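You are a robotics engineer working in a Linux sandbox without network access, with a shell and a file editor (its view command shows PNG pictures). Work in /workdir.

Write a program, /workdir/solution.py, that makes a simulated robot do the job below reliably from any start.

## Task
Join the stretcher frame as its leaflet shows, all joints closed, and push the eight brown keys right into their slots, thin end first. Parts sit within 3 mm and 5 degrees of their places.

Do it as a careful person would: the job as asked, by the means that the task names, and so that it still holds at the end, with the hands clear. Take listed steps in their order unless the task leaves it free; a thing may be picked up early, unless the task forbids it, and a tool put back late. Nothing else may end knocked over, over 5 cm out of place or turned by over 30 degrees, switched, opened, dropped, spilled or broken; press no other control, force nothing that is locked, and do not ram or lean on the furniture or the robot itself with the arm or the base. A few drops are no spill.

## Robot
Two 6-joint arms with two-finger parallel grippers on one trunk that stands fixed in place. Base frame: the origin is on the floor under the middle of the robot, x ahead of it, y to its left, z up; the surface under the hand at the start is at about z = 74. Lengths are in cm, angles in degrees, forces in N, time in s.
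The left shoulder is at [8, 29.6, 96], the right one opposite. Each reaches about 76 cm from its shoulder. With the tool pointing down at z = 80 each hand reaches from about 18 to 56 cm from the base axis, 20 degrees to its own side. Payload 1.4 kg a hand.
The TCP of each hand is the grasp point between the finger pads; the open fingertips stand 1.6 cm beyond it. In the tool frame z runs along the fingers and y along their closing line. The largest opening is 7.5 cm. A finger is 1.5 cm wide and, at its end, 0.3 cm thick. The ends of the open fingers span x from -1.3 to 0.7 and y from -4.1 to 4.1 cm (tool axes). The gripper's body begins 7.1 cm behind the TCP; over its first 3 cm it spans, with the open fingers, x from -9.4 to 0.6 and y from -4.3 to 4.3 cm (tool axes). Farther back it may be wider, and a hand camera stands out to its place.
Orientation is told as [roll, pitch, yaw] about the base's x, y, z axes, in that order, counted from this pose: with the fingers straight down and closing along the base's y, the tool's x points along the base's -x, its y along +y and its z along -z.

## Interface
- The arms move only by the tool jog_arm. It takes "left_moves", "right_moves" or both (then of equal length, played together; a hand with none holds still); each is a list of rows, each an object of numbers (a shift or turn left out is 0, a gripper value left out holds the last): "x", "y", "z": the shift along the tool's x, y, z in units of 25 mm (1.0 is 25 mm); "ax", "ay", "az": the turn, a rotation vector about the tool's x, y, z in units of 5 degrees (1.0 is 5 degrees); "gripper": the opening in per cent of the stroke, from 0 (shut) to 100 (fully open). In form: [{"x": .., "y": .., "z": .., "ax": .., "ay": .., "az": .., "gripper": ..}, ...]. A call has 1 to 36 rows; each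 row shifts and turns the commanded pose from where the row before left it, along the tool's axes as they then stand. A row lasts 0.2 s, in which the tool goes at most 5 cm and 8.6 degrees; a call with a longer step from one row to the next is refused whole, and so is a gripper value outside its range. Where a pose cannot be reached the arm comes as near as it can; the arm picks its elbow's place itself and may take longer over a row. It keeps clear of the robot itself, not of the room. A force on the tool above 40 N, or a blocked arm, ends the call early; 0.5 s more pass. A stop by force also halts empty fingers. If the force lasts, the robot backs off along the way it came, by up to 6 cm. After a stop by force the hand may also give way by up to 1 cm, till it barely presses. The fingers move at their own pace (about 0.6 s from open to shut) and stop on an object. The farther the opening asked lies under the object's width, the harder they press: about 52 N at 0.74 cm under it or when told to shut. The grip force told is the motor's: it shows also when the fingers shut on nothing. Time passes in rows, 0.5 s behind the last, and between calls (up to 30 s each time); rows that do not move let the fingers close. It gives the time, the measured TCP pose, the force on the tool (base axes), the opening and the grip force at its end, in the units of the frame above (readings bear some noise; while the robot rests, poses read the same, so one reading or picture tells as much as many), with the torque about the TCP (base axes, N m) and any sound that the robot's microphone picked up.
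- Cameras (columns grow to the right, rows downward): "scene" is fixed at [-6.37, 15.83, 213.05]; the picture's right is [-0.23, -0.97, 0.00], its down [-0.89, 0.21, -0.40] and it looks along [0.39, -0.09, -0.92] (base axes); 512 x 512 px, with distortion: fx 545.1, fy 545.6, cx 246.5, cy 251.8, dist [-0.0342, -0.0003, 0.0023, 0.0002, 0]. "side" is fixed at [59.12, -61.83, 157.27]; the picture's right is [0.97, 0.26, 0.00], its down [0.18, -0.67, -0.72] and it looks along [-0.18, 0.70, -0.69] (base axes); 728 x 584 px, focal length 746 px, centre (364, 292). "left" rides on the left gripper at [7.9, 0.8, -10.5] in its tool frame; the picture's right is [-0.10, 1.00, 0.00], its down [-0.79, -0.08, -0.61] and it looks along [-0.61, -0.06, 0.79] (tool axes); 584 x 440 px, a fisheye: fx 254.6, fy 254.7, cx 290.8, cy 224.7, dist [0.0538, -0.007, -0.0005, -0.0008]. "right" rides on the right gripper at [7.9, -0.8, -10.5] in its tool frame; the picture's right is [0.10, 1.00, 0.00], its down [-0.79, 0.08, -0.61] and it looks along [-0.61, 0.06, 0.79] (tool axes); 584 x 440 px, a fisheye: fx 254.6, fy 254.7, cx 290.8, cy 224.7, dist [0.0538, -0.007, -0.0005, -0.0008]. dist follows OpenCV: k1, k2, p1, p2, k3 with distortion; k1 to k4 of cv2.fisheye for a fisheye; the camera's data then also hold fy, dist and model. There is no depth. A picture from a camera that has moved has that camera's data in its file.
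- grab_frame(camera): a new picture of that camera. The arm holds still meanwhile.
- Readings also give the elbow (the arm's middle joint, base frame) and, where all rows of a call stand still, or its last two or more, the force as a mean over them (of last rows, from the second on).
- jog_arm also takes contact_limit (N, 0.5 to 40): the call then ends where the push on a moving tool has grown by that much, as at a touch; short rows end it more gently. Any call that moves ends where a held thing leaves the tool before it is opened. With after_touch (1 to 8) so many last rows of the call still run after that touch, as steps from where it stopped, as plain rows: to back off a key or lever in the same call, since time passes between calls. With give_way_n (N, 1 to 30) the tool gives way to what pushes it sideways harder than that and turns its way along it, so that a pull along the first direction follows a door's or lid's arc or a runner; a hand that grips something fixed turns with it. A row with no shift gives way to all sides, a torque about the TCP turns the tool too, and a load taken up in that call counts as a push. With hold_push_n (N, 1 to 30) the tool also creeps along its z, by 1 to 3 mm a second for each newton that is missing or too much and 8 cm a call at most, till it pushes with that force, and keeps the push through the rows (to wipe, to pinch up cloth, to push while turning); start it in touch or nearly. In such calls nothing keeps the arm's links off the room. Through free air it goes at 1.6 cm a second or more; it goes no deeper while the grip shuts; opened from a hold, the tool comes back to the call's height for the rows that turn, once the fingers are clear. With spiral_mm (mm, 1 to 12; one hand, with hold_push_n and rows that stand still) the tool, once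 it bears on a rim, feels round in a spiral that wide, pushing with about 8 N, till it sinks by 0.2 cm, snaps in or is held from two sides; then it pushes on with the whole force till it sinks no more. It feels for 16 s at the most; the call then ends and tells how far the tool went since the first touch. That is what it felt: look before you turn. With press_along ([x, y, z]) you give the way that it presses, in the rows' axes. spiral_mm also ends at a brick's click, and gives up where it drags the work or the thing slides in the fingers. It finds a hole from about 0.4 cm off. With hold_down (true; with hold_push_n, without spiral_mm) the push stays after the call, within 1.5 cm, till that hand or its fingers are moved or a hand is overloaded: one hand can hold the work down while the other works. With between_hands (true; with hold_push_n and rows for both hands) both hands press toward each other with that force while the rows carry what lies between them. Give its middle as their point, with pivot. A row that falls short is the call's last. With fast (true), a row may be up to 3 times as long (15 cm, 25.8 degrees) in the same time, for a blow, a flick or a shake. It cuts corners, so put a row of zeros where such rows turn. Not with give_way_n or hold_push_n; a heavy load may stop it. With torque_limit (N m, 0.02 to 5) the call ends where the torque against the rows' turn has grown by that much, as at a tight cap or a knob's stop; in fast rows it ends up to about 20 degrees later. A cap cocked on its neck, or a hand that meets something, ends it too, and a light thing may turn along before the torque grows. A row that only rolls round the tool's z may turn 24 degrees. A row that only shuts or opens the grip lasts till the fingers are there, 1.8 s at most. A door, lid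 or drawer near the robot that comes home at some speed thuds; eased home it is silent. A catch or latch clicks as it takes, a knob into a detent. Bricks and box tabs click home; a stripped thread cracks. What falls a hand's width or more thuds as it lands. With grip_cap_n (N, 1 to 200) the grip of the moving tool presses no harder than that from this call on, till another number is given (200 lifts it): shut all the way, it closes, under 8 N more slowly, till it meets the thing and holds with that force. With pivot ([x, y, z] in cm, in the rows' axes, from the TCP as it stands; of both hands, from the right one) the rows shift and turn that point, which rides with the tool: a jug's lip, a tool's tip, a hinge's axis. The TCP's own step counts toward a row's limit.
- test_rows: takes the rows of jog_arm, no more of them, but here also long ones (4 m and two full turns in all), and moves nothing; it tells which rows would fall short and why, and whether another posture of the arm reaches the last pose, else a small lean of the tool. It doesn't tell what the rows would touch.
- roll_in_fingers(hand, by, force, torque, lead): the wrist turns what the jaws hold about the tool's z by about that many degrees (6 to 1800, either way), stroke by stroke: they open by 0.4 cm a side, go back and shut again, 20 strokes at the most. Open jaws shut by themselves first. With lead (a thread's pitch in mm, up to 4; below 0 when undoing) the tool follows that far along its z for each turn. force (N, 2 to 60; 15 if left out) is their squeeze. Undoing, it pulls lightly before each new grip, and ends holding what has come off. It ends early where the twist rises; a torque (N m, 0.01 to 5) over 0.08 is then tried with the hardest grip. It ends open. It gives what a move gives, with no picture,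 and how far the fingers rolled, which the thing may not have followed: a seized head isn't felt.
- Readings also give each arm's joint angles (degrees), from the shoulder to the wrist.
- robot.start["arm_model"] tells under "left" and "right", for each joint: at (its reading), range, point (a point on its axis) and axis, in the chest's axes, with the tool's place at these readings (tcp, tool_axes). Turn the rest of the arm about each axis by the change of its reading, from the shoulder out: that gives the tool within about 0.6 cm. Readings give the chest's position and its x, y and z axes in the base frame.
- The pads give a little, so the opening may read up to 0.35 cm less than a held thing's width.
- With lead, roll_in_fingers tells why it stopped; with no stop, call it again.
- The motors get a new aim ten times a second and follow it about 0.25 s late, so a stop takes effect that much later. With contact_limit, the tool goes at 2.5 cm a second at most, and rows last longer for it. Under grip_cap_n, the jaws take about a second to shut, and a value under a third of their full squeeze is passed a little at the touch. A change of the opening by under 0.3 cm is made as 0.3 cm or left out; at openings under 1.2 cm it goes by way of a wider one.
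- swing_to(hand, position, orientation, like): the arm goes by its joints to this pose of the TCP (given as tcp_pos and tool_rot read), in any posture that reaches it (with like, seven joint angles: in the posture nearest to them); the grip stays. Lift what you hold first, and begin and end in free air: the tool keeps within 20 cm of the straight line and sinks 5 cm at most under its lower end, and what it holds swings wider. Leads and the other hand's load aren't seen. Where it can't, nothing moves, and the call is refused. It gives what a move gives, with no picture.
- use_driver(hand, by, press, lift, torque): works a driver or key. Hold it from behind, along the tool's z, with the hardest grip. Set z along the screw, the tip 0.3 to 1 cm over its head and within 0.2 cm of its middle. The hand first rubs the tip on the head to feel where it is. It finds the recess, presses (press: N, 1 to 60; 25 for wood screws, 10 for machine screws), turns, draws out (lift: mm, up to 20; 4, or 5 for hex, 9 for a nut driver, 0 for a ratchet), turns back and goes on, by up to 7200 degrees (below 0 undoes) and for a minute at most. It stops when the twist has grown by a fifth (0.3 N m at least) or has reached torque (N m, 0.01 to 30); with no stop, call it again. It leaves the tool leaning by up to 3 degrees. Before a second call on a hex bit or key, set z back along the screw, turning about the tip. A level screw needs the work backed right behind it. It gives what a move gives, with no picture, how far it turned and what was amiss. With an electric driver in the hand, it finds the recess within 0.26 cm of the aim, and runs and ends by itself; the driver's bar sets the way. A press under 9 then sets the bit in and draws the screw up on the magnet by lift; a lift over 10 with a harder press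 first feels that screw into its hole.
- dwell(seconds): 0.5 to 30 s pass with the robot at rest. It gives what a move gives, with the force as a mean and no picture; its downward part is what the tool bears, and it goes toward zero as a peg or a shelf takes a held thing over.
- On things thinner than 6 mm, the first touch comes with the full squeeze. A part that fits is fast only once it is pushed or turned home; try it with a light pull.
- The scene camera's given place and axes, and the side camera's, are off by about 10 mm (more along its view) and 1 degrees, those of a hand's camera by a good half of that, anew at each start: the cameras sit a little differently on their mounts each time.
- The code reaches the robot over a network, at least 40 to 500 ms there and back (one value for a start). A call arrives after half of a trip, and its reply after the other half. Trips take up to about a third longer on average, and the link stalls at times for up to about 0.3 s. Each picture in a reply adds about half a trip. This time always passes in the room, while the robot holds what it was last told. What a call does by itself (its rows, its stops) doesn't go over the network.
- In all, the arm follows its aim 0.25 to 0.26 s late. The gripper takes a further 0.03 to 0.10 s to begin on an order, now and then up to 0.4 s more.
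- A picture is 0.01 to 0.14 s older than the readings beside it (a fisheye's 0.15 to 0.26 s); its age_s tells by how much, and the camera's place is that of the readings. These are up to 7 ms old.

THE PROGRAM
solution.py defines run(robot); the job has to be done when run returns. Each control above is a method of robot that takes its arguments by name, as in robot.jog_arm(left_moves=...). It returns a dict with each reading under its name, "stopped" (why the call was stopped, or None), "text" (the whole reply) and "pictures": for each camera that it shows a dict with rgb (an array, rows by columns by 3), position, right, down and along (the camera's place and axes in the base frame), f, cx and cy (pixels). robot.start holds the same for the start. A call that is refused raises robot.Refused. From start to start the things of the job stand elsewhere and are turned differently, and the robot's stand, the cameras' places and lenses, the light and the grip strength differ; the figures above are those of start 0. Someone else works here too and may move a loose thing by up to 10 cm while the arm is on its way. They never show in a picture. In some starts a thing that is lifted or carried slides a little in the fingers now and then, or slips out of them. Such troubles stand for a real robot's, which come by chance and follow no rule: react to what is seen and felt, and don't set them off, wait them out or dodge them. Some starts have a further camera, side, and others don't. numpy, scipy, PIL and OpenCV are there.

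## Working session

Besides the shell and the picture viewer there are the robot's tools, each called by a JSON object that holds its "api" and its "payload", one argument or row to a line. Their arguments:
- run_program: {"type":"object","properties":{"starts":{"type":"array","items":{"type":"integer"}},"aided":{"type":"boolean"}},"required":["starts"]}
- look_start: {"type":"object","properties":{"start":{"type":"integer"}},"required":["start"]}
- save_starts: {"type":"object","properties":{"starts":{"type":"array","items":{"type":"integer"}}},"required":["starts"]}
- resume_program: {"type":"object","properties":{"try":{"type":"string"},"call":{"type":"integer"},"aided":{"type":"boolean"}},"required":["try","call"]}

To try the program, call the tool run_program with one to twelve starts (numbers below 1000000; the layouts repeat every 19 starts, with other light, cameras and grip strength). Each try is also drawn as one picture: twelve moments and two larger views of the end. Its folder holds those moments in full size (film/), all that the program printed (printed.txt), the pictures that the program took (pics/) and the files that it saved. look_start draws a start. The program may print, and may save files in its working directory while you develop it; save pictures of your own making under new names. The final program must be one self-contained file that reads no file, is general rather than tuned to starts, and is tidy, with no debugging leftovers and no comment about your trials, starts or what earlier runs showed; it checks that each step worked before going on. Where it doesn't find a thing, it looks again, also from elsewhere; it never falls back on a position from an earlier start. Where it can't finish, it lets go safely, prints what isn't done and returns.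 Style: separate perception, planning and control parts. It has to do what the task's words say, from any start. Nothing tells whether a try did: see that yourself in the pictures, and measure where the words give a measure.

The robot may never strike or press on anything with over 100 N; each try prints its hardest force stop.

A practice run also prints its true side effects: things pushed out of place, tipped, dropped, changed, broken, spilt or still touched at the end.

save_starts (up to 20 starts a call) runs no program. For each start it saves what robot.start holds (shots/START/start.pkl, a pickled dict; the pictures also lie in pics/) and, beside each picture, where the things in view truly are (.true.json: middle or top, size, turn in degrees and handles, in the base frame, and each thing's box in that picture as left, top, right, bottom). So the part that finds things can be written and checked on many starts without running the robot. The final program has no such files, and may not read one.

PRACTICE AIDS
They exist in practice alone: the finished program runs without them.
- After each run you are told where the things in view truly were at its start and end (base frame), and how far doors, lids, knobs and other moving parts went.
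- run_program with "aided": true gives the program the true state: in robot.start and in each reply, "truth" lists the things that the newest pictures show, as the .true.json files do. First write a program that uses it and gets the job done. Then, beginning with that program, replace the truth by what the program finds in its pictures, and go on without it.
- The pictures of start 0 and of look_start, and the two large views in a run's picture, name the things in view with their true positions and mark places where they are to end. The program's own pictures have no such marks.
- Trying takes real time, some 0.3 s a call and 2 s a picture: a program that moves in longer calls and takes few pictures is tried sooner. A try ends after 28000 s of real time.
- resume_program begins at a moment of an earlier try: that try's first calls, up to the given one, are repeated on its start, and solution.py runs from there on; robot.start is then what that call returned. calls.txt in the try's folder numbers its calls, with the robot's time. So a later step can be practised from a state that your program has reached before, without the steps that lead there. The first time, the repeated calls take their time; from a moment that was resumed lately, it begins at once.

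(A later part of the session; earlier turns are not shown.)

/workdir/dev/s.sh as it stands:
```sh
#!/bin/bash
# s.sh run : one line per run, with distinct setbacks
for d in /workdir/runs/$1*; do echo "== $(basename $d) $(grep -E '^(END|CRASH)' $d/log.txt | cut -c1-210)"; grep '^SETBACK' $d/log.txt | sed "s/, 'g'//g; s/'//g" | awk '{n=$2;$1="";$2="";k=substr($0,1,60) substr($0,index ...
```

```bash
cd /workdir && ls runs && dev/s.sh 036; grep -H "^TRUE" runs/036*/log.txt | tail -30; python3 dev/ks.py 036
```

```text
034_start10
034_start11
034_start13
034_start18
034_start3
034_start6
035_start38
035_start39
035_start40
035_start41
035_start42
035_start43
035_start44
035_start45
035_start46
035_start47
035_start48
035_start49
036_start50
036_start51
036_start52
036_start53
036_start54
036_start55
036_start56
036_start57
036_start58
036_start59
036_start60
036_start61
== 036_start50 END 900 s3[-0.05  0.12  0.3 ] s5[-0.07  0.07  0.13] b4[-0.07  0.08  0.14] L2[-0.07  0.12  0.06] keys 2.38 2.39 2.43 2.41 2.41 2.42 2.41 2.41 1569s cpu 109
   1x @ 462:  stopped in row 36 (right hand): the held thing left the to[<genexpr>, key_up, bring, <lambda>, enter, seek, grope, play, send]
== 036_start51 END 972 s4[-0.02  0.    0.01] s5[0.03 0.07 0.02] b3[-0.   -0.   -0.04] L1[0.05 0.16 0.09] keys 2.31 2.37 2.43 2.39 2.41 2.40 2.40 2.41 1820s cpu 106
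== 036_start52 END 887 s4[-0.02  0.07  0.25] s5[-0.04  0.06  0.26] b3[0.01 0.02 0.22] L2[-0.09  0.14 -0.05] keys 2.40 2.39 2.41 2.41 2.41 2.39 2.42 2.43 1844s cpu 104
== 036_start53 END 992 s4[ 0.05  0.01 -0.23] s5[ 0.04  0.03 -0.18] b3[ 0.03 -0.   -0.25] L2[0.07 0.15 0.03] keys 2.34 2.52 2.40 2.45 2.42 2.42 2.41 2.42 1795s cpu 105
== 036_start54 END 934 s4[-0.01  0.05  0.16] s5[-0.04 -0.    0.11] b3[-0.06 -0.    0.09] L2[-0.02  0.14  0.17] keys 2.38 2.61 2.43 2.41 2.41 2.40 2.42 2.42 1839s cpu 105
== 036_start55 END 928 s4[0.   0.13 0.03] s5[0.02 0.13 0.09] b3[0.07 0.17 0.01] L1[ 0.03  0.2  -0.03] keys 2.38 2.37 2.41 2.41 2.41 2.42 2.40 2.39 1675s cpu 102
== 036_start56 END 907 s3[ 0.02  0.01 -0.16] s4[ 0.02  0.08 -0.17] b5[-0.    0.04 -0.31] L1[0.05 0.17 0.12] keys 2.29 2.56 2.41 2.42 2.40 2.43 2.41 2.42 1599s cpu 97
   1x @ 467:  the arm would be stretched [<genexpr>, key_up, bring, <lam[<genexpr>, key_up, bring, <lambda>, enter, withdraw, move, play]
== 036_start57 END 1147 s3[ 0.05  0.13 -0.19] s5[ 0.03  0.03 -0.33] b4[ 0.    0.07 -0.1 ] L1[0.07 0.12 0.08] keys 2.34 2.41 2.41 2.41 2.43 2.42 2.42 2.42 1951s cpu 116
   1x @ 119:  the part has moved [<genexpr>, join, bring, take, hover][<genexpr>, join, bring, take, hover]
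== 036_start58 END 1049 s3[-0.11  0.06  0.23] s5[-0.04  0.02  0.18] b4[-0.09  0.04  0.18] L1[-0.07  0.12 -0.02] keys 2.37 2.41 2.40 2.39 2.41 2.40 2.40 2.41 2023s cpu 107
   1x @ 170:  the part has moved [<genexpr>, join, bring, take, hover][<genexpr>, join, bring, take, hover]
   1x @ 193:  the part has slid in the fingers [<genexpr>, join, bring, [<genexpr>, join, bring, lift, look_at_load]
== 036_start59 END 868 s3[ 0.02 -0.    0.14] s4[-0.02  0.04 -0.03] b5[0.03 0.01 0.12] L2[0.03 0.1  0.1 ] keys 2.40 2.40 2.43 2.41 2.41 2.40 2.43 2.43 1816s cpu 108
== 036_start60 END 979 s3[-0.01  0.06  0.06] s4[0.02 0.11 0.17] b5[0.02 0.07 0.01] L1[-0.02  0.14  0.18] keys 2.32 2.39 2.37 2.31 2.41 2.40 2.40 2.42 1832s cpu 115
   1x @ 569:  the part has moved [<genexpr>, key_up, bring, take, hover][<genexpr>, key_up, bring, take, hover]
== 036_start61 END 952 s3[-0.15 -0.    0.21] s4[-0.02  0.05  0.29] b5[-0.1   0.02  0.22] L1[-0.13  0.09  0.15] keys 2.34 2.71 2.40 2.39 2.41 2.39 2.30 2.39 1812s cpu 104
runs/036_start50/log.txt:TRUE gap 0.01 rack -0.06
runs/036_start51/log.txt:TRUE gap 0.10 rack 0.05
runs/036_start52/log.txt:TRUE gap 0.11 rack 0.06
runs/036_start53/log.txt:TRUE gap 0.10 rack 0.11
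runs/036_start54/log.txt:TRUE gap 0.10 rack -0.01
runs/036_start55/log.txt:TRUE gap 0.11 rack 0.09
runs/036_start56/log.txt:TRUE gap 0.10 rack 0.13
runs/036_start57/log.txt:TRUE gap 0.11 rack -0.04
runs/036_start58/log.txt:TRUE gap 0.11 rack -0.10
runs/036_start59/log.txt:TRUE gap 0.11 rack -0.05
runs/036_start60/log.txt:TRUE gap 0.01 rack 0.02
runs/036_start61/log.txt:TRUE gap 0.02 rack 0.06
('flip0', 'long', '') fail/ok [3, 21]
('flip0', 'short', '3.2') fail/ok [0, 4]
('flip1', 'long', '') fail/ok [0, 24]
('flip1', 'short', '-3.2') fail/ok [0, 24]
('flip1', 'short', '3.2') fail/ok [1, 19]
036_start52 right flip0 p7 S -13.2 2 OK [-0.28 -0.04 -0.11] [ 0.33 -0.17 -0.08] roll/pitch 0.0 1.0
036_start55 right flip0 p7 S -13.2 1 -- [-0.38 -0.02 -0.28] [ 0.11  0.   -0.02] roll/pitch 0.2 0.4
036_start55 right flip0 p7 S -13.2 2 OK [-0.11  0.01  0.08] [ 0.27 -0.22 -0.12] roll/pitch 0.2 -2.4
036_start57 left flip0 p0 S -13.2 2 OK [-0.53 -0.09 -0.34] [ 0.49 -0.21 -0.07] roll/pitch 0.1 -3.0
036_start60 left flip0 p0 S -13.2 1 -- [-0.56  0.25 -0.27] [ 0.04 -0.2   0.13] roll/pitch 0.1 2.0
036_start60 left flip0 p0 S -13.2 2 OK [-0.29 -0.17 -0.14] [ 0.27 -0.13 -0.27] roll/pitch 0.0 0.1
036_start60 left flip1 p0 s 3.2 1 -- [-0.28  0.12 -0.02] [ 0.16 -0.07  0.04] roll/pitch -0.1 0.3
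036_start60 left flip1 p0 s 3.2 2 -- [-0.36 -0.07 -0.21] [-0.06 -0.36 -0.3 ] roll/pitch -0.2 -0.7
036_start60 left flip1 p0 s 3.2 3 OK [-0.29 -0.09  0.26] [0.54 0.21 0.3 ] roll/pitch -0.0 -1.5
036_start61 left flip0 p0 S -13.2 1 -- [-0.19 -0.13 -0.06] [ 0.16  0.13 -0.02] roll/pitch -0.0 -0.1
036_start61 left flip0 p0 S -13.2 2 OK [-0.11 -0.26  0.07] [ 0.33 -0.17 -0.27] roll/pitch -0.2 -2.9
```

```bash
cd /workdir && wc -l src/* && cat build.sh && cat dev/opt.py && df -h . | tail -1
```

```text
   142 src/10_geometry.py
    61 src/15_kinematics.py
   144 src/20_shapes.py
   294 src/30_edges.py
   142 src/35_search.py
   376 src/40_world.py
   253 src/45_eyes.py
   204 src/50_holds.py
   158 src/55_space.py
   286 src/60_plan.py
   116 src/65_frame.py
   138 src/70_arm.py
   549 src/75_skills.py
   294 src/80_job.py
  3157 total
#!/bin/bash
# build.sh [dev files...] : src + dev files -> solution.py
cd /workdir; cat src/*.py "$@" > solution.py; python3 -m py_compile solution.py && rm -rf __pycache__
STOP_AT=1800
/dev/vda        252G   20G   62G  25% /
```

```bash
cd /workdir && cat dev/s.sh; cat dev/harness.py; tail -12 runs/036_start61/log.txt | cut -c1-260
```

```text
#!/bin/bash
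# s.sh run : one line per run, with distinct setbacks
for d in /workdir/runs/$1*; do echo "== $(basename $d) $(grep -E '^(END|CRASH)' $d/log.txt | cut -c1-210)"; grep '^SETBACK' $d/log.txt | sed "s/, 'g'//g; s/'//g" | awk '{n=$2;$1="";$2="";k=substr($0,1,60) substr($0,index($0,"["));if(!(k in c)){o[++m]=k};c[k]++;if(c[k]<5)a[k]=a[k]" "n} END{for(i=1;i<=m;i++)print "   " c[o[i]]"x @"a[o[i]]":" o[i]}' | cut -c1-200; done
# ---------------- development harness (not part of the final program) ----------------
import pickle,time,json,io,os,sys,traceback
np.set_printoptions(precision=2,suppress=True,linewidth=200)
LOG=open('log.txt','w',buffering=1)
def say(*a): print(*a,file=LOG)
def pp(p):
    e=Rotation.from_matrix(p[:3,:3]).as_euler('xyz',degrees=True);return f'[{p[0,3]:.2f} {p[1,3]:.2f} {p[2,3]:.2f}|{e[0]:.1f} {e[1]:.1f} {e[2]:.1f}]'
class Spy:
    def __init__(s,robot): s.robot=robot;s.n=0;s.start=robot.start;s.Refused=robot.Refused;s.last=robot.start;s.truth=None
    def __getattr__(s,name):
        f=getattr(s.robot,name)
        def g(**k):
            s.n+=1;r=f(**k);s.truth=r.get('truth') or s.truth
            if name=='jog_arm':
                s.last=r;h='left' if 'left_moves' in k else 'right'
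                extra=[l for l in r['text'].split('\n') if l and not l.startswith(('left_','right_','chest','clock','left joints','right joints','stops so far','truth'))]
                say(f"      #{s.n} {h[0]} n={len(k[h+'_moves'])} t={r['clock']} p={r[h+'_tcp_pos']} r={r[h+'_tool_rot']} F={r[h+'_ft_force']} w={r[h+'_grip_width']} g={r[h+'_grip_force']}",'EVENT '+str(extra) if extra else '')
            return r
        return g
R_LONG,R_SHORT,R_BRACE=ROLLED.values()
SHAPES=dict(LONG=LONG,SHORT=SHORT,BRACE=BRACE,KEY=KEY,RACK=RACK,R_LONG=R_LONG,R_SHORT=R_SHORT,R_BRACE=R_BRACE)
class _P(pickle.Pickler):
    def persistent_id(s,o):
        if isinstance(o,Spy): return ('robot',)
        if isinstance(o,Shape):
            for k,v in SHAPES.items():
                if v is o: return ('g',k)
        if isinstance(o,type) and globals().get(o.__name__) is o and o.__module__==World.__module__: return ('g',o.__name__)
class _U(pickle.Unpickler):
    def persistent_load(s,p): return s.robot if p[0]=='robot' else globals()[p[1]]
JOB=None;SPY=None
def nm(t):
    W=JOB.world
    return {LONG:'S' if t is max(W.longs,key=lambda b:b.stamp) else 'L',SHORT:'s',BRACE:'b',KEY:'k',RACK:'r'}[t.shape.kind]+str(W.all.index(t))+('R' if t.shape is not t.shape.kind else '')
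def show(a):
    if isinstance(a,Thing): return nm(a)+(pp(a.pose) if a.pose is not None else '')
    if isinstance(a,Arm): return a.name
    if isinstance(a,Hold): z=a.tool[:3,2];return f'hold(at{a.tool[0,3]+1.6*z[0]:.1f} flip{int(a.tool[0,0]>0)} p{np.degrees(np.arcsin(z[0])):.0f} sk{a.skew})'
    if isinstance(a,(Grasp,Pull)): return a.name+' '+show(a.hold)+f' c{a.cost:.1f}'
    if isinstance(a,Slot): return f'slot({nm(a.bar)},{a.at})'
    if isinstance(a,np.ndarray): return pp(a) if a.shape==(4,4) else str(a.mean(0)) if a.ndim==2 else str(a)
    if isinstance(a,(str,float,int)): return str(a)
    return ''
def truth_of(t):
    names={LONG:'stretcher bar',SHORT:'short',BRACE:'brace',KEY:'canvas key',RACK:'key rest'}
    c=[x for x in SPY.truth or [] if names[t.shape.kind] in x['name'] and (t.shape.kind is not LONG or 'short' not in x['name'])]
    if not c: return ''
    x=min(c,key=lambda x:norm(x['centre']-t.pose[:3,3]));return f" T{x['centre']} {x['yaw']}"
def dump(view,name):
    im=cv2.resize(view.rgb.astype(np.uint8)[...,::-1],None,fx=2,fy=2,interpolation=cv2.INTER_CUBIC)
    o=getattr(view,'outline',None)
    if o is not None and hasattr(o,'target'):
        for p,k in zip(o.target-o.error[:,None]*o.normals,o.good):
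            cv2.circle(im,tuple(np.rint(((p+.5)*2-.5)*16).astype(int).tolist()),14,(255,0,0) if k else (0,0,255),-1,cv2.LINE_AA,4)
    os.makedirs('fit',exist_ok=True);cv2.imwrite(f'fit/{name}.jpg',im,[1,80])
def trace_calls(cls,names,indent):
    for name in names:
        def make(name,f):
            def g(self,*a,**k):
                say(indent+name,*filter(None,map(show,a)));return f(self,*a,**k)
            return g
        setattr(cls,name,make(name,getattr(cls,name)))
trace_calls(Skills,'survey view take lay pull slide line_up ease straighten glide enter follow_slot gauge aim squeeze put_down press square_up drag tip_over rake seek draw_out'.split(),'  ')
trace_calls(Job,['bring','close_up'],' ')
_look=Eyes.look
def look(self,camera):
    t=time.process_time();v=_look(self,camera);W=self.world;dump(v,f'{SPY.n:03d}_{camera}')
    out=f'    look {SPY.n} {camera} {time.process_time()-t:.1f}s '+' '.join(f'{nm(t)}:{t.matched}/{t.shown}'+('' if t in v.seen else '!') for t in W.things if t.shown>5 and (t.shape is not KEY or t.holder or t.share<.6))
    out+=''.join(' LOST '+nm(t) for t in W.all if t.lost)
    F=JOB.frame
    for t in W.things:
        if t.holder:
            out+=f'\n      held {nm(t)} {pp(t.pose)} grip {pp(t.grip)}{truth_of(t)}'
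            if F and t in F.homes and F.lined_up(t,7): out+=f' misfit {np.array(F.misfit(t))} off {F.off_line(t):.2f} S {pp(F.stamped.pose)}'
            if F and t.shape is LONG and F.entered(F.closing): out+=f' RACK {F.racking():.2f} gap {F.widest_gap():.2f}'
            if F and t.shape is KEY:
                s=min(F.slots,key=lambda s:norm(s.tip_of(t)))
                if norm(s.tip_of(t))<4: out+=f' tip {s.tip_of(t)} open {F.openness():.2f}'
    say(out);return v
Eyes.look=look
_note=Job.note
def note(self,e):
    say('SETBACK',SPY.n,e,[f.name for f in traceback.extract_tb(e.__traceback__)][1:]);_note(self,e)
Job.note=note
def status():
    F=JOB.frame
    if not F: return ' '.join(f'{nm(t)}({t.pose[0,3]:.1f},{t.pose[1,3]:.1f},{yaw_of(t.pose):.0f})f{t.facing:.1f}' for t in JOB.world.longs+JOB.world.pieces if not t.lost)
    return ' '.join(f'{nm(b)}{np.array(F.misfit(b))}' for b in F.homes if F.lined_up(b,7))+' keys '+' '.join(f'{s.tip_of(F.key_in(s))[0]:.2f}' for s in F.slots if F.key_in(s))
_find=Job.find_parts
def find_parts(self):
    say(f'STEP {SPY.n} t={SPY.last["clock"]}',status());os.makedirs('ck',exist_ok=True)
    with open(f'ck/{SPY.n:04d}.pkl','wb') as f: _P(f).dump((SPY.n,self))
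    if globals().get('STOP_AT') and SPY.n>STOP_AT: raise GiveUp('dev stop')
    return _find(self)
Job.find_parts=find_parts
def verdict(tr):
    g=lambda w:[np.array(x['centre'][:2]) for x in tr if w(x['name'])]
    try:
        S,=g(lambda n:'stamped' in n);L,=g(lambda n:n.startswith('long'));a,b=g(lambda n:'short' in n);u=unit(a-b)
        return f'gap {norm(L-S)-16.8:.2f} rack {(L-S)@u:.2f}'
    except Exception as e: return repr(e)
def run(robot):
    global JOB,SPY
    SPY=Spy(robot);t=time.time()
    try:
        if globals().get('RESUME'):
            u=_U(open(RESUME,'rb'));u.robot=SPY;SPY.n,JOB=u.load()
        else: JOB=Job(SPY)
        JOB.run();say('END',SPY.n,status(),f'{time.time()-t:.0f}s cpu {time.process_time():.0f}')
        tr=robot.grab_frame(camera="scene").get("truth")
        if tr: say("TRUE",verdict(tr))
    except Exception:
        say('CRASH',traceback.format_exc());print('CRASH')
  view [39.29 37.85 76.7 ]
      #947 l n=22 t=1737.4 p=[43.49, 36.96, 86.0] r=[3.6, -1.0, -34.8] F=[2.5, -0.3, -0.3] w=7.51 g=0.1 
    look 948 left 0.6s r0:56/57 L1:210/229 S2:130/149 s3:28/29 s4:87/126 b5:68/70 k7:10/18!
  view [41.08  6.36 76.7 ]
      #949 l n=15 t=1742.3 p=[19.21, 53.77, 97.33] r=[4.4, 0.3, -0.2] F=[1.7, 1.1, 0.9] w=7.51 g=0.0 
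      #950 r n=31 t=1749.4 p=[38.1, 8.43, 86.82] r=[-23.2, 1.2, 139.8] F=[0.0, -1.8, 0.3] w=7.44 g=0.1 
    look 951 right 0.5s r0:129/161 L1:136/155 S2:155/168 s3:150/155 s4:32/43 b5:83/86 k6:10/17 k7:6/17! k13:1/8!
STEP 951 t=1749.4 s3[-0.15 -0.02  0.21] s4[-0.02  0.05  0.29] b5[-0.1   0.02  0.22] L1[-0.13  0.09  0.15] keys 2.34 2.71 2.40 2.39 2.41 2.39 2.30 2.39
 close_up
      #952 r n=31 t=1757.4 p=[18.97, -52.42, 97.06] r=[-3.7, 1.1, 1.5] F=[1.8, -0.9, 0.4] w=7.44 g=0.0 
END 952 s3[-0.15 -0.    0.21] s4[-0.02  0.05  0.29] b5[-0.1   0.02  0.22] L1[-0.13  0.09  0.15] keys 2.34 2.71 2.40 2.39 2.41 2.39 2.30 2.39 1812s cpu 104
TRUE gap 0.02 rack 0.06
```

```bash
cd /workdir && cat src/10_geometry.py src/15_kinematics.py src/20_shapes.py
```

```text
"""Join a stretcher frame and key its corners with two arms.

Lengths are in cm, angles in degrees, forces in N. Poses are 4 x 4 matrices in the base frame.
The file has five parts: geometry, perception, planning, control and the job itself.
"""
import contextlib
import functools
import itertools
from collections import Counter, namedtuple

import cv2
import numpy as np
from scipy.ndimage import maximum_filter1d
from scipy.spatial.transform import Rotation

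HANDS = ("left", "right")


class Setback(Exception):
    """A step did not go as meant; the job looks again and plans anew."""


class GiveUp(Exception):
    """The job can't be finished."""


# ======================================================================================
# Geometry
# ======================================================================================

TABLE_Z = 74.0
UP = np.array([0.0, 0.0, 1.0])
TOOL_DOWN = np.diag([-1.0, 1.0, -1.0])


def rot(vector):
    """Rotation matrix of a rotation vector in degrees."""
    return cv2.Rodrigues(np.radians(np.asarray(vector, float)))[0]


def rot_vector(matrix):
    return Rotation.from_matrix(matrix).as_rotvec(degrees=True)


def pose(position=(0, 0, 0), matrix=None):
    out = np.eye(4)
    out[:3, 3] = position
    if matrix is not None:
        out[:3, :3] = matrix
    return out


def flat(x, y, z, yaw=0.0):
    """Level poses at points, turned about the vertical."""
    x, y, z, yaw = np.broadcast_arrays(x, y, z, np.radians(yaw))
    out = np.tile(np.eye(4), x.shape + (1, 1))
    out[..., 0, 0] = out[..., 1, 1] = np.cos(yaw)
    out[..., 1, 0], out[..., 0, 1] = np.sin(yaw), -np.sin(yaw)
    out[..., :3, 3] = np.stack([x, y, z], -1)
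    return out


def inverse(p):
    return pose(-p[:3, :3].T @ p[:3, 3], p[:3, :3].T)


def apply(poses, points):
    """The points as each of the poses places them."""
    moved = np.asarray(points, float) @ np.swapaxes(poses[..., :3, :3], -1, -2)
    return moved + (poses[..., :3, 3] if np.ndim(points) == 1 else poses[..., None, :3, 3])


def shifted(poses, offset):
    out = np.array(poses)
    out[..., :3, 3] += offset
    return out


def nudged(p, step):
    """The pose shifted by step[:3] and turned about its own origin by step[3:]."""
    return pose(p[:3, 3] + step[:3], rot(step[3:]) @ p[:3, :3])


def difference(a, b):
    """The step that nudges b onto a."""
    return np.r_[a[:3, 3] - b[:3, 3], rot_vector(a[:3, :3] @ b[:3, :3].T)]


def yaw_of(p):
    return np.degrees(np.arctan2(p[1, 0], p[0, 0]))


def level(p, z):
    """The level pose under or over this one."""
    return flat(p[0, 3], p[1, 3], z, yaw_of(p))


def wrap(angle, period=360.0):
    return (angle + period / 2) % period - period / 2


def unit(v):
    return v / (np.linalg.norm(v, axis=-1, keepdims=True) + 1e-12)


def norm(v):
    return float(np.linalg.norm(v))


def lattice(*axes):
    """All combinations of the values on the axes, as rows."""
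    return np.stack(np.meshgrid(*axes, indexing="ij"), -1).reshape(-1, len(axes)).astype(float)


def spread_of(*deviations):
    return np.diag(np.square(deviations, dtype=float))


def lever(offset):
    """How a step of one frame moves a frame that is fixed to it at this offset."""
    out = np.eye(6)
    out[:3, 3:] = np.radians(np.cross(np.eye(3), offset).T)
    return out


def both(matrix):
    """A rotation acting on the shift and on the turn of a step."""
    return np.kron(np.eye(2), matrix)


def angle_about(axis, a, b):
    """The signed angles from a to b about an axis."""
    return np.degrees(np.arctan2(np.cross(a, b) @ axis, (a * b).sum(-1) - (a @ axis) * (b @ axis)))


def turned(vectors, axis, angles):
    """Each vector turned about the axis by its own angle."""
    angles = np.radians(angles)[..., None]
    along = (vectors @ axis)[..., None] * axis
    return along + (vectors - along) * np.cos(angles) + np.cross(axis, vectors) * np.sin(angles)


class Kinematics:
    """One arm's six joints, from the model that the robot gives."""

    def __init__(self, model, chest):
        used = [i for i, axis in enumerate(model["axis"]) if np.any(axis)]
        self.used = used
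        self.at, self.range = np.array(model["at"])[used], np.array(model["range"])[used]
        self.axes = unit(np.array(model["axis"])[used]) @ chest[:3, :3].T
        self.points = apply(chest, np.array(model["point"])[used])
        tool_axes = Rotation.from_matrix(np.array(model["tool_axes"]).T).as_matrix()
        self.tool = chest @ pose(model["tcp"], tool_axes)
        self.base = self.points[0]
        roll = self.axes[5]
        wrist = self.points[5] + roll * ((self.points[4] - self.points[5]) @ roll)
        self.wrist_in_tool = apply(inverse(self.tool), wrist)
        self.roll_in_tool = self.tool[:3, :3].T @ roll
        self.radial = unit(np.cross(self.axes[1], UP))
        self.chain = [self.in_plane(p) for p in (*self.points[1:4], wrist)]

    def in_plane(self, points):
        """Points as complex numbers in the plane of the unswung arm."""
        return (points - self.base) @ self.radial + 1j * points[..., 2]

    def forward(self, joints):
        """The tool's pose, and each joint's axis and a point on it."""
        whole, axes, points = np.eye(4), [], []
        for axis, point, turn in zip(self.axes, self.points, joints - self.at):
            axes.append(whole[:3, :3] @ axis)
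            points.append(apply(whole, point))
            matrix = rot(axis * turn)
            whole = whole @ pose(point - matrix @ point, matrix)
        return whole @ self.tool, np.array(axes), np.array(points)

    def solve(self, tools):
        """The joint angles for poses. Beyond the arm's reach the elbow's angle runs on into the negative."""
        offset = apply(tools, self.wrist_in_tool) - self.base
        swing = angle_about(self.axes[0], self.radial, offset)
        offset, roll, side = (turned(v, self.axes[0], -swing)
                              for v in (offset, tools[..., :3, :3] @ self.roll_in_tool, tools[..., :3, 0]))
        pitch = angle_about(self.axes[1], self.axes[5], roll)
        shoulder, elbow, hinge, wrist = self.chain
        reach = self.in_plane(offset + self.base) + (hinge - wrist) * np.exp(-1j * np.radians(pitch)) - shoulder
        upper, fore = abs(elbow - shoulder), abs(hinge - elbow)
        cosine = (abs(reach) ** 2 + upper ** 2 - fore ** 2) / (2 * upper * abs(reach))
        upper_arm = upper * np.exp(1j * (np.angle(reach) + np.arccos(np.clip(cosine, -1, 1))))
        first = -np.degrees(np.angle(upper_arm / (elbow - shoulder)))
        second = -np.degrees(np.angle((reach - upper_arm) / (hinge - elbow)))
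        roll, side = (turned(v, self.axes[1], -pitch) for v in (roll, side))
        lean = angle_about(self.axes[4], self.axes[5], roll)
        twist = angle_about(self.axes[5], self.tool[:3, 0], turned(side, self.axes[4], -lean))
        joints = wrap(self.at + np.stack([swing, first, second - first, pitch - second, lean, twist], -1))
        joints[..., 2] -= 8 * np.maximum(abs(reach) - upper - fore, 0)
        return joints

    def margin(self, joints):
        """Degrees left to the nearest joint limit. A nearly straight arm sways, so the elbow has a limit of its own."""
        room = np.minimum(joints - self.range[:, 0], self.range[:, 1] - joints)
        room[..., 2] = np.minimum((joints[..., 2] - 38.0) / 2, self.range[2, 1] - joints[..., 2])
        return room.min(-1)


# ======================================================================================
# Perception: shapes of the parts
# ======================================================================================

BENCH, WOOD, WOOD_SIDE, BROWN, HOLE, FINGER, UNKNOWN = range(7)

BAR_HEIGHT, BAR_WIDTH, BRACE_WIDTH = 3.4, 3.2, 2.6
LONG_HALF, SHORT_HALF, TENON_LENGTH = 20.0, 6.8, 2.2
TENON_WIDTH, TENON_HEIGHT, CHAMFER = 2.2, 1.0, 0.2
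CORNER_AT = LONG_HALF - BAR_WIDTH / 2
LONG_SLOT_AT, SHORT_SLOT_AT = 13.2, 3.2
MORTISE_DARK, SLOT_DARK = (2.28, 1.0), (1.54, 0.53)      # the part of each opening that looks dark
KEY_HALF, KEY_THICK, KEY_HEAD, KEY_TIP, KEY_BEVEL = 2.49, 0.5, 1.82, 1.14, 0.14
RACK_HALF, RACK_PLATE, RACK_TOP = (11.0, 7.5), 0.4, 1.62
RAIL_AT, RAIL_WIDTH, RAIL_HALF = 4.0, 2.52, 10.5
BAR_Z, BAR_TOP = TABLE_Z + BAR_HEIGHT / 2, TABLE_Z + BAR_HEIGHT
# Sections of a finger: tool z, from x, to x, inner and outer face counted from the pad.
FINGER_SECTIONS = ((-5.2, -6.55, 0.82, 0.37, 2.32), (-1.12, -2.8, 0.75, 0.05, 0.72),
                   (1.6, -0.52, 0.7, 0.0, 0.28))

BLOCK_FACES = ((0, 1, 3, 2), (4, 5, 7, 6), (0, 1, 5, 4), (2, 3, 7, 6), (0, 2, 6, 4), (1, 3, 7, 5))
BLOCK_EDGES = [(tuple(sorted(set(f) & set(g))), (i, j))
               for (i, f), (j, g) in itertools.combinations(enumerate(BLOCK_FACES), 2)
               if len(set(f) & set(g)) == 2]


def loft(sections):
    """Convex blocks between rectangles (x, y0, y1, z0, z1) that follow each other along x."""
    rings = [[(x, y, z) for y in (y0, y1) for z in (z0, z1)] for x, y0, y1, z0, z1 in sections]
    return [np.array(a + b, float) for a, b in zip(rings, rings[1:])]


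def box(x0, x1, y0, y1, z0, z1):
    return loft([(x0, y0, y1, z0, z1), (x1, y0, y1, z0, z1)])


def taper(sections):
    """Like loft, for centred rectangles (x, width, height)."""
    return loft([(x, -w / 2, w / 2, -h / 2, h / 2) for x, w, h in sections])


class Shape:
    """Convex blocks with a material each, and points along their edges."""

    def __init__(self, groups, spacing=0.2, kind=None):
        self.kind = kind or self        # the upright shape, if this one is a bar that lies on its side
        self.corners = np.array([b for blocks, _ in groups for b in blocks])
        self.material = np.array([m for blocks, m in groups for _ in blocks])
        quads = self.corners[:, np.array(BLOCK_FACES)]
        normal = unit(np.cross(quads[:, :, 2] - quads[:, :, 0], quads[:, :, 3] - quads[:, :, 1]))
        outward = quads.mean(2) - self.corners.mean(1)[:, None]
        self.normal = normal * np.sign((normal * outward).sum(-1, keepdims=True))
        self.offset = (self.normal * quads.mean(2)).sum(-1)
        rows = []
        for block, corners in enumerate(self.corners):
            for (a, b), faces in BLOCK_EDGES:
                length = norm(corners[b] - corners[a])
                count = int(round(length / spacing))
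                rows += [(block, a, b, *faces, k, (k + 0.5) / count) for k in range(count)]
        rows = np.array(rows)
        block, a, b, face_a, face_b, self.rank = rows[:, :6].astype(int).T
        start, end = self.corners[block, a], self.corners[block, b]
        self.points = start + rows[:, 6:] * (end - start)
        self.tangents = unit(end - start)
        self.sides = np.stack([self.normal[block, face_a], self.normal[block, face_b]], 1)
        self.spacing = spacing
        self.half, self.core = np.abs(self.corners).max((0, 1)), np.abs(self.corners[0]).max(0)
        self.holes = self.corners[self.material == HOLE].mean(1)


def hole(at, size):
    """A dark opening in a bar's inner face; its lower lip is lit."""
    width, height = size
    return box(at - width / 2, at + width / 2, BAR_WIDTH / 2 - 0.02, BAR_WIDTH / 2 + 0.003,
               0.055 - height / 2, 0.055 + height / 2)


def long_shape():
    """x runs along the bar, y out of the face with the mortises, z up."""
    holes = hole(0, MORTISE_DARK)
    for s in (-1, 1):
        holes += hole(s * CORNER_AT, MORTISE_DARK) + hole(s * LONG_SLOT_AT, SLOT_DARK)
    body = taper([(-LONG_HALF, BAR_WIDTH, BAR_HEIGHT), (LONG_HALF, BAR_WIDTH, BAR_HEIGHT)])
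    return Shape([(body, WOOD), (holes, HOLE)])


def short_shape(width, slots):
    """x runs along the bar, y out of the face with the key slots, z up."""
    blocks = taper([(-SHORT_HALF, width, BAR_HEIGHT), (SHORT_HALF, width, BAR_HEIGHT)])
    w, h, end = TENON_WIDTH, TENON_HEIGHT, SHORT_HALF + TENON_LENGTH
    holes = []
    for s in (-1, 1):
        blocks += taper([(s * SHORT_HALF, w, h), (s * (end - CHAMFER), w, h),
                         (s * end, w - 2 * CHAMFER, h - 2 * CHAMFER)])
        if slots:
            holes += hole(s * SHORT_SLOT_AT, SLOT_DARK)
    return Shape([(blocks, WOOD), (holes, HOLE)])


def key_shape():
    """x points to the thin end, z up."""
    return Shape([(taper([(-KEY_HALF, KEY_HEAD, KEY_THICK), (KEY_HALF - KEY_BEVEL, KEY_TIP, KEY_THICK),
                          (KEY_HALF, KEY_TIP - 2.4 * KEY_BEVEL, KEY_THICK - 2 * KEY_BEVEL)]), BROWN)], 0.1)


def rack_shape(plate=True):
    """x runs along the rails; the origin lies on the bench."""
    blocks = box(-RACK_HALF[0], RACK_HALF[0], -RACK_HALF[1], RACK_HALF[1], 0, RACK_PLATE) if plate else []
    for y in (-RAIL_AT, RAIL_AT):
        blocks += box(-RAIL_HALF, RAIL_HALF, y - RAIL_WIDTH / 2, y + RAIL_WIDTH / 2, RACK_PLATE, RACK_TOP)
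    return Shape([(blocks, WOOD)])


def on_its_side(shape):
    """A bar that has rolled over by a quarter turn."""
    blocks = shape.corners[shape.material == WOOD][:, [0, 2, 1, 3, 4, 6, 5, 7]]
    return Shape([(blocks[..., [0, 2, 1]], WOOD)], kind=shape)


LONG, SHORT, BRACE = long_shape(), short_shape(BAR_WIDTH, True), short_shape(BRACE_WIDTH, False)
KEY, RACK, RAILS = key_shape(), rack_shape(), rack_shape(plate=False)
ROLLED = {shape: on_its_side(shape) for shape in (LONG, SHORT, BRACE)}


def rest_height(shape):
    return TABLE_Z if shape is RACK else TABLE_Z + shape.core[2]


@functools.cache
def gripper_shape(opening, margin=0.0):
    """The fingers and the gripper's body in the tool frame."""
    fingers = []
    for s in (-1, 1):
        rings = [(z + margin, x0 - margin, x1 + margin, s * (opening / 2 + inner - margin),
                  s * (opening / 2 + outer + margin)) for z, x0, x1, inner, outer in FINGER_SECTIONS]
        fingers += [b[:, [1, 2, 0]] for b in loft(rings)]
    base = FINGER_SECTIONS[0][0] + 0.3
    reach = max(opening / 2 + 3.0, 5.2)
    roots = [box(-9.4, 1.0, *sorted((s * (opening / 2 - 0.1), s * (opening / 2 + 3.0))), -7.0, base)[0]
             for s in (-1, 1)]
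    body = box(-9.4, 1.2, -reach, reach, -20.0, -5.9)
    return Shape([(fingers, FINGER), (roots + body, UNKNOWN)], 0.1)
```

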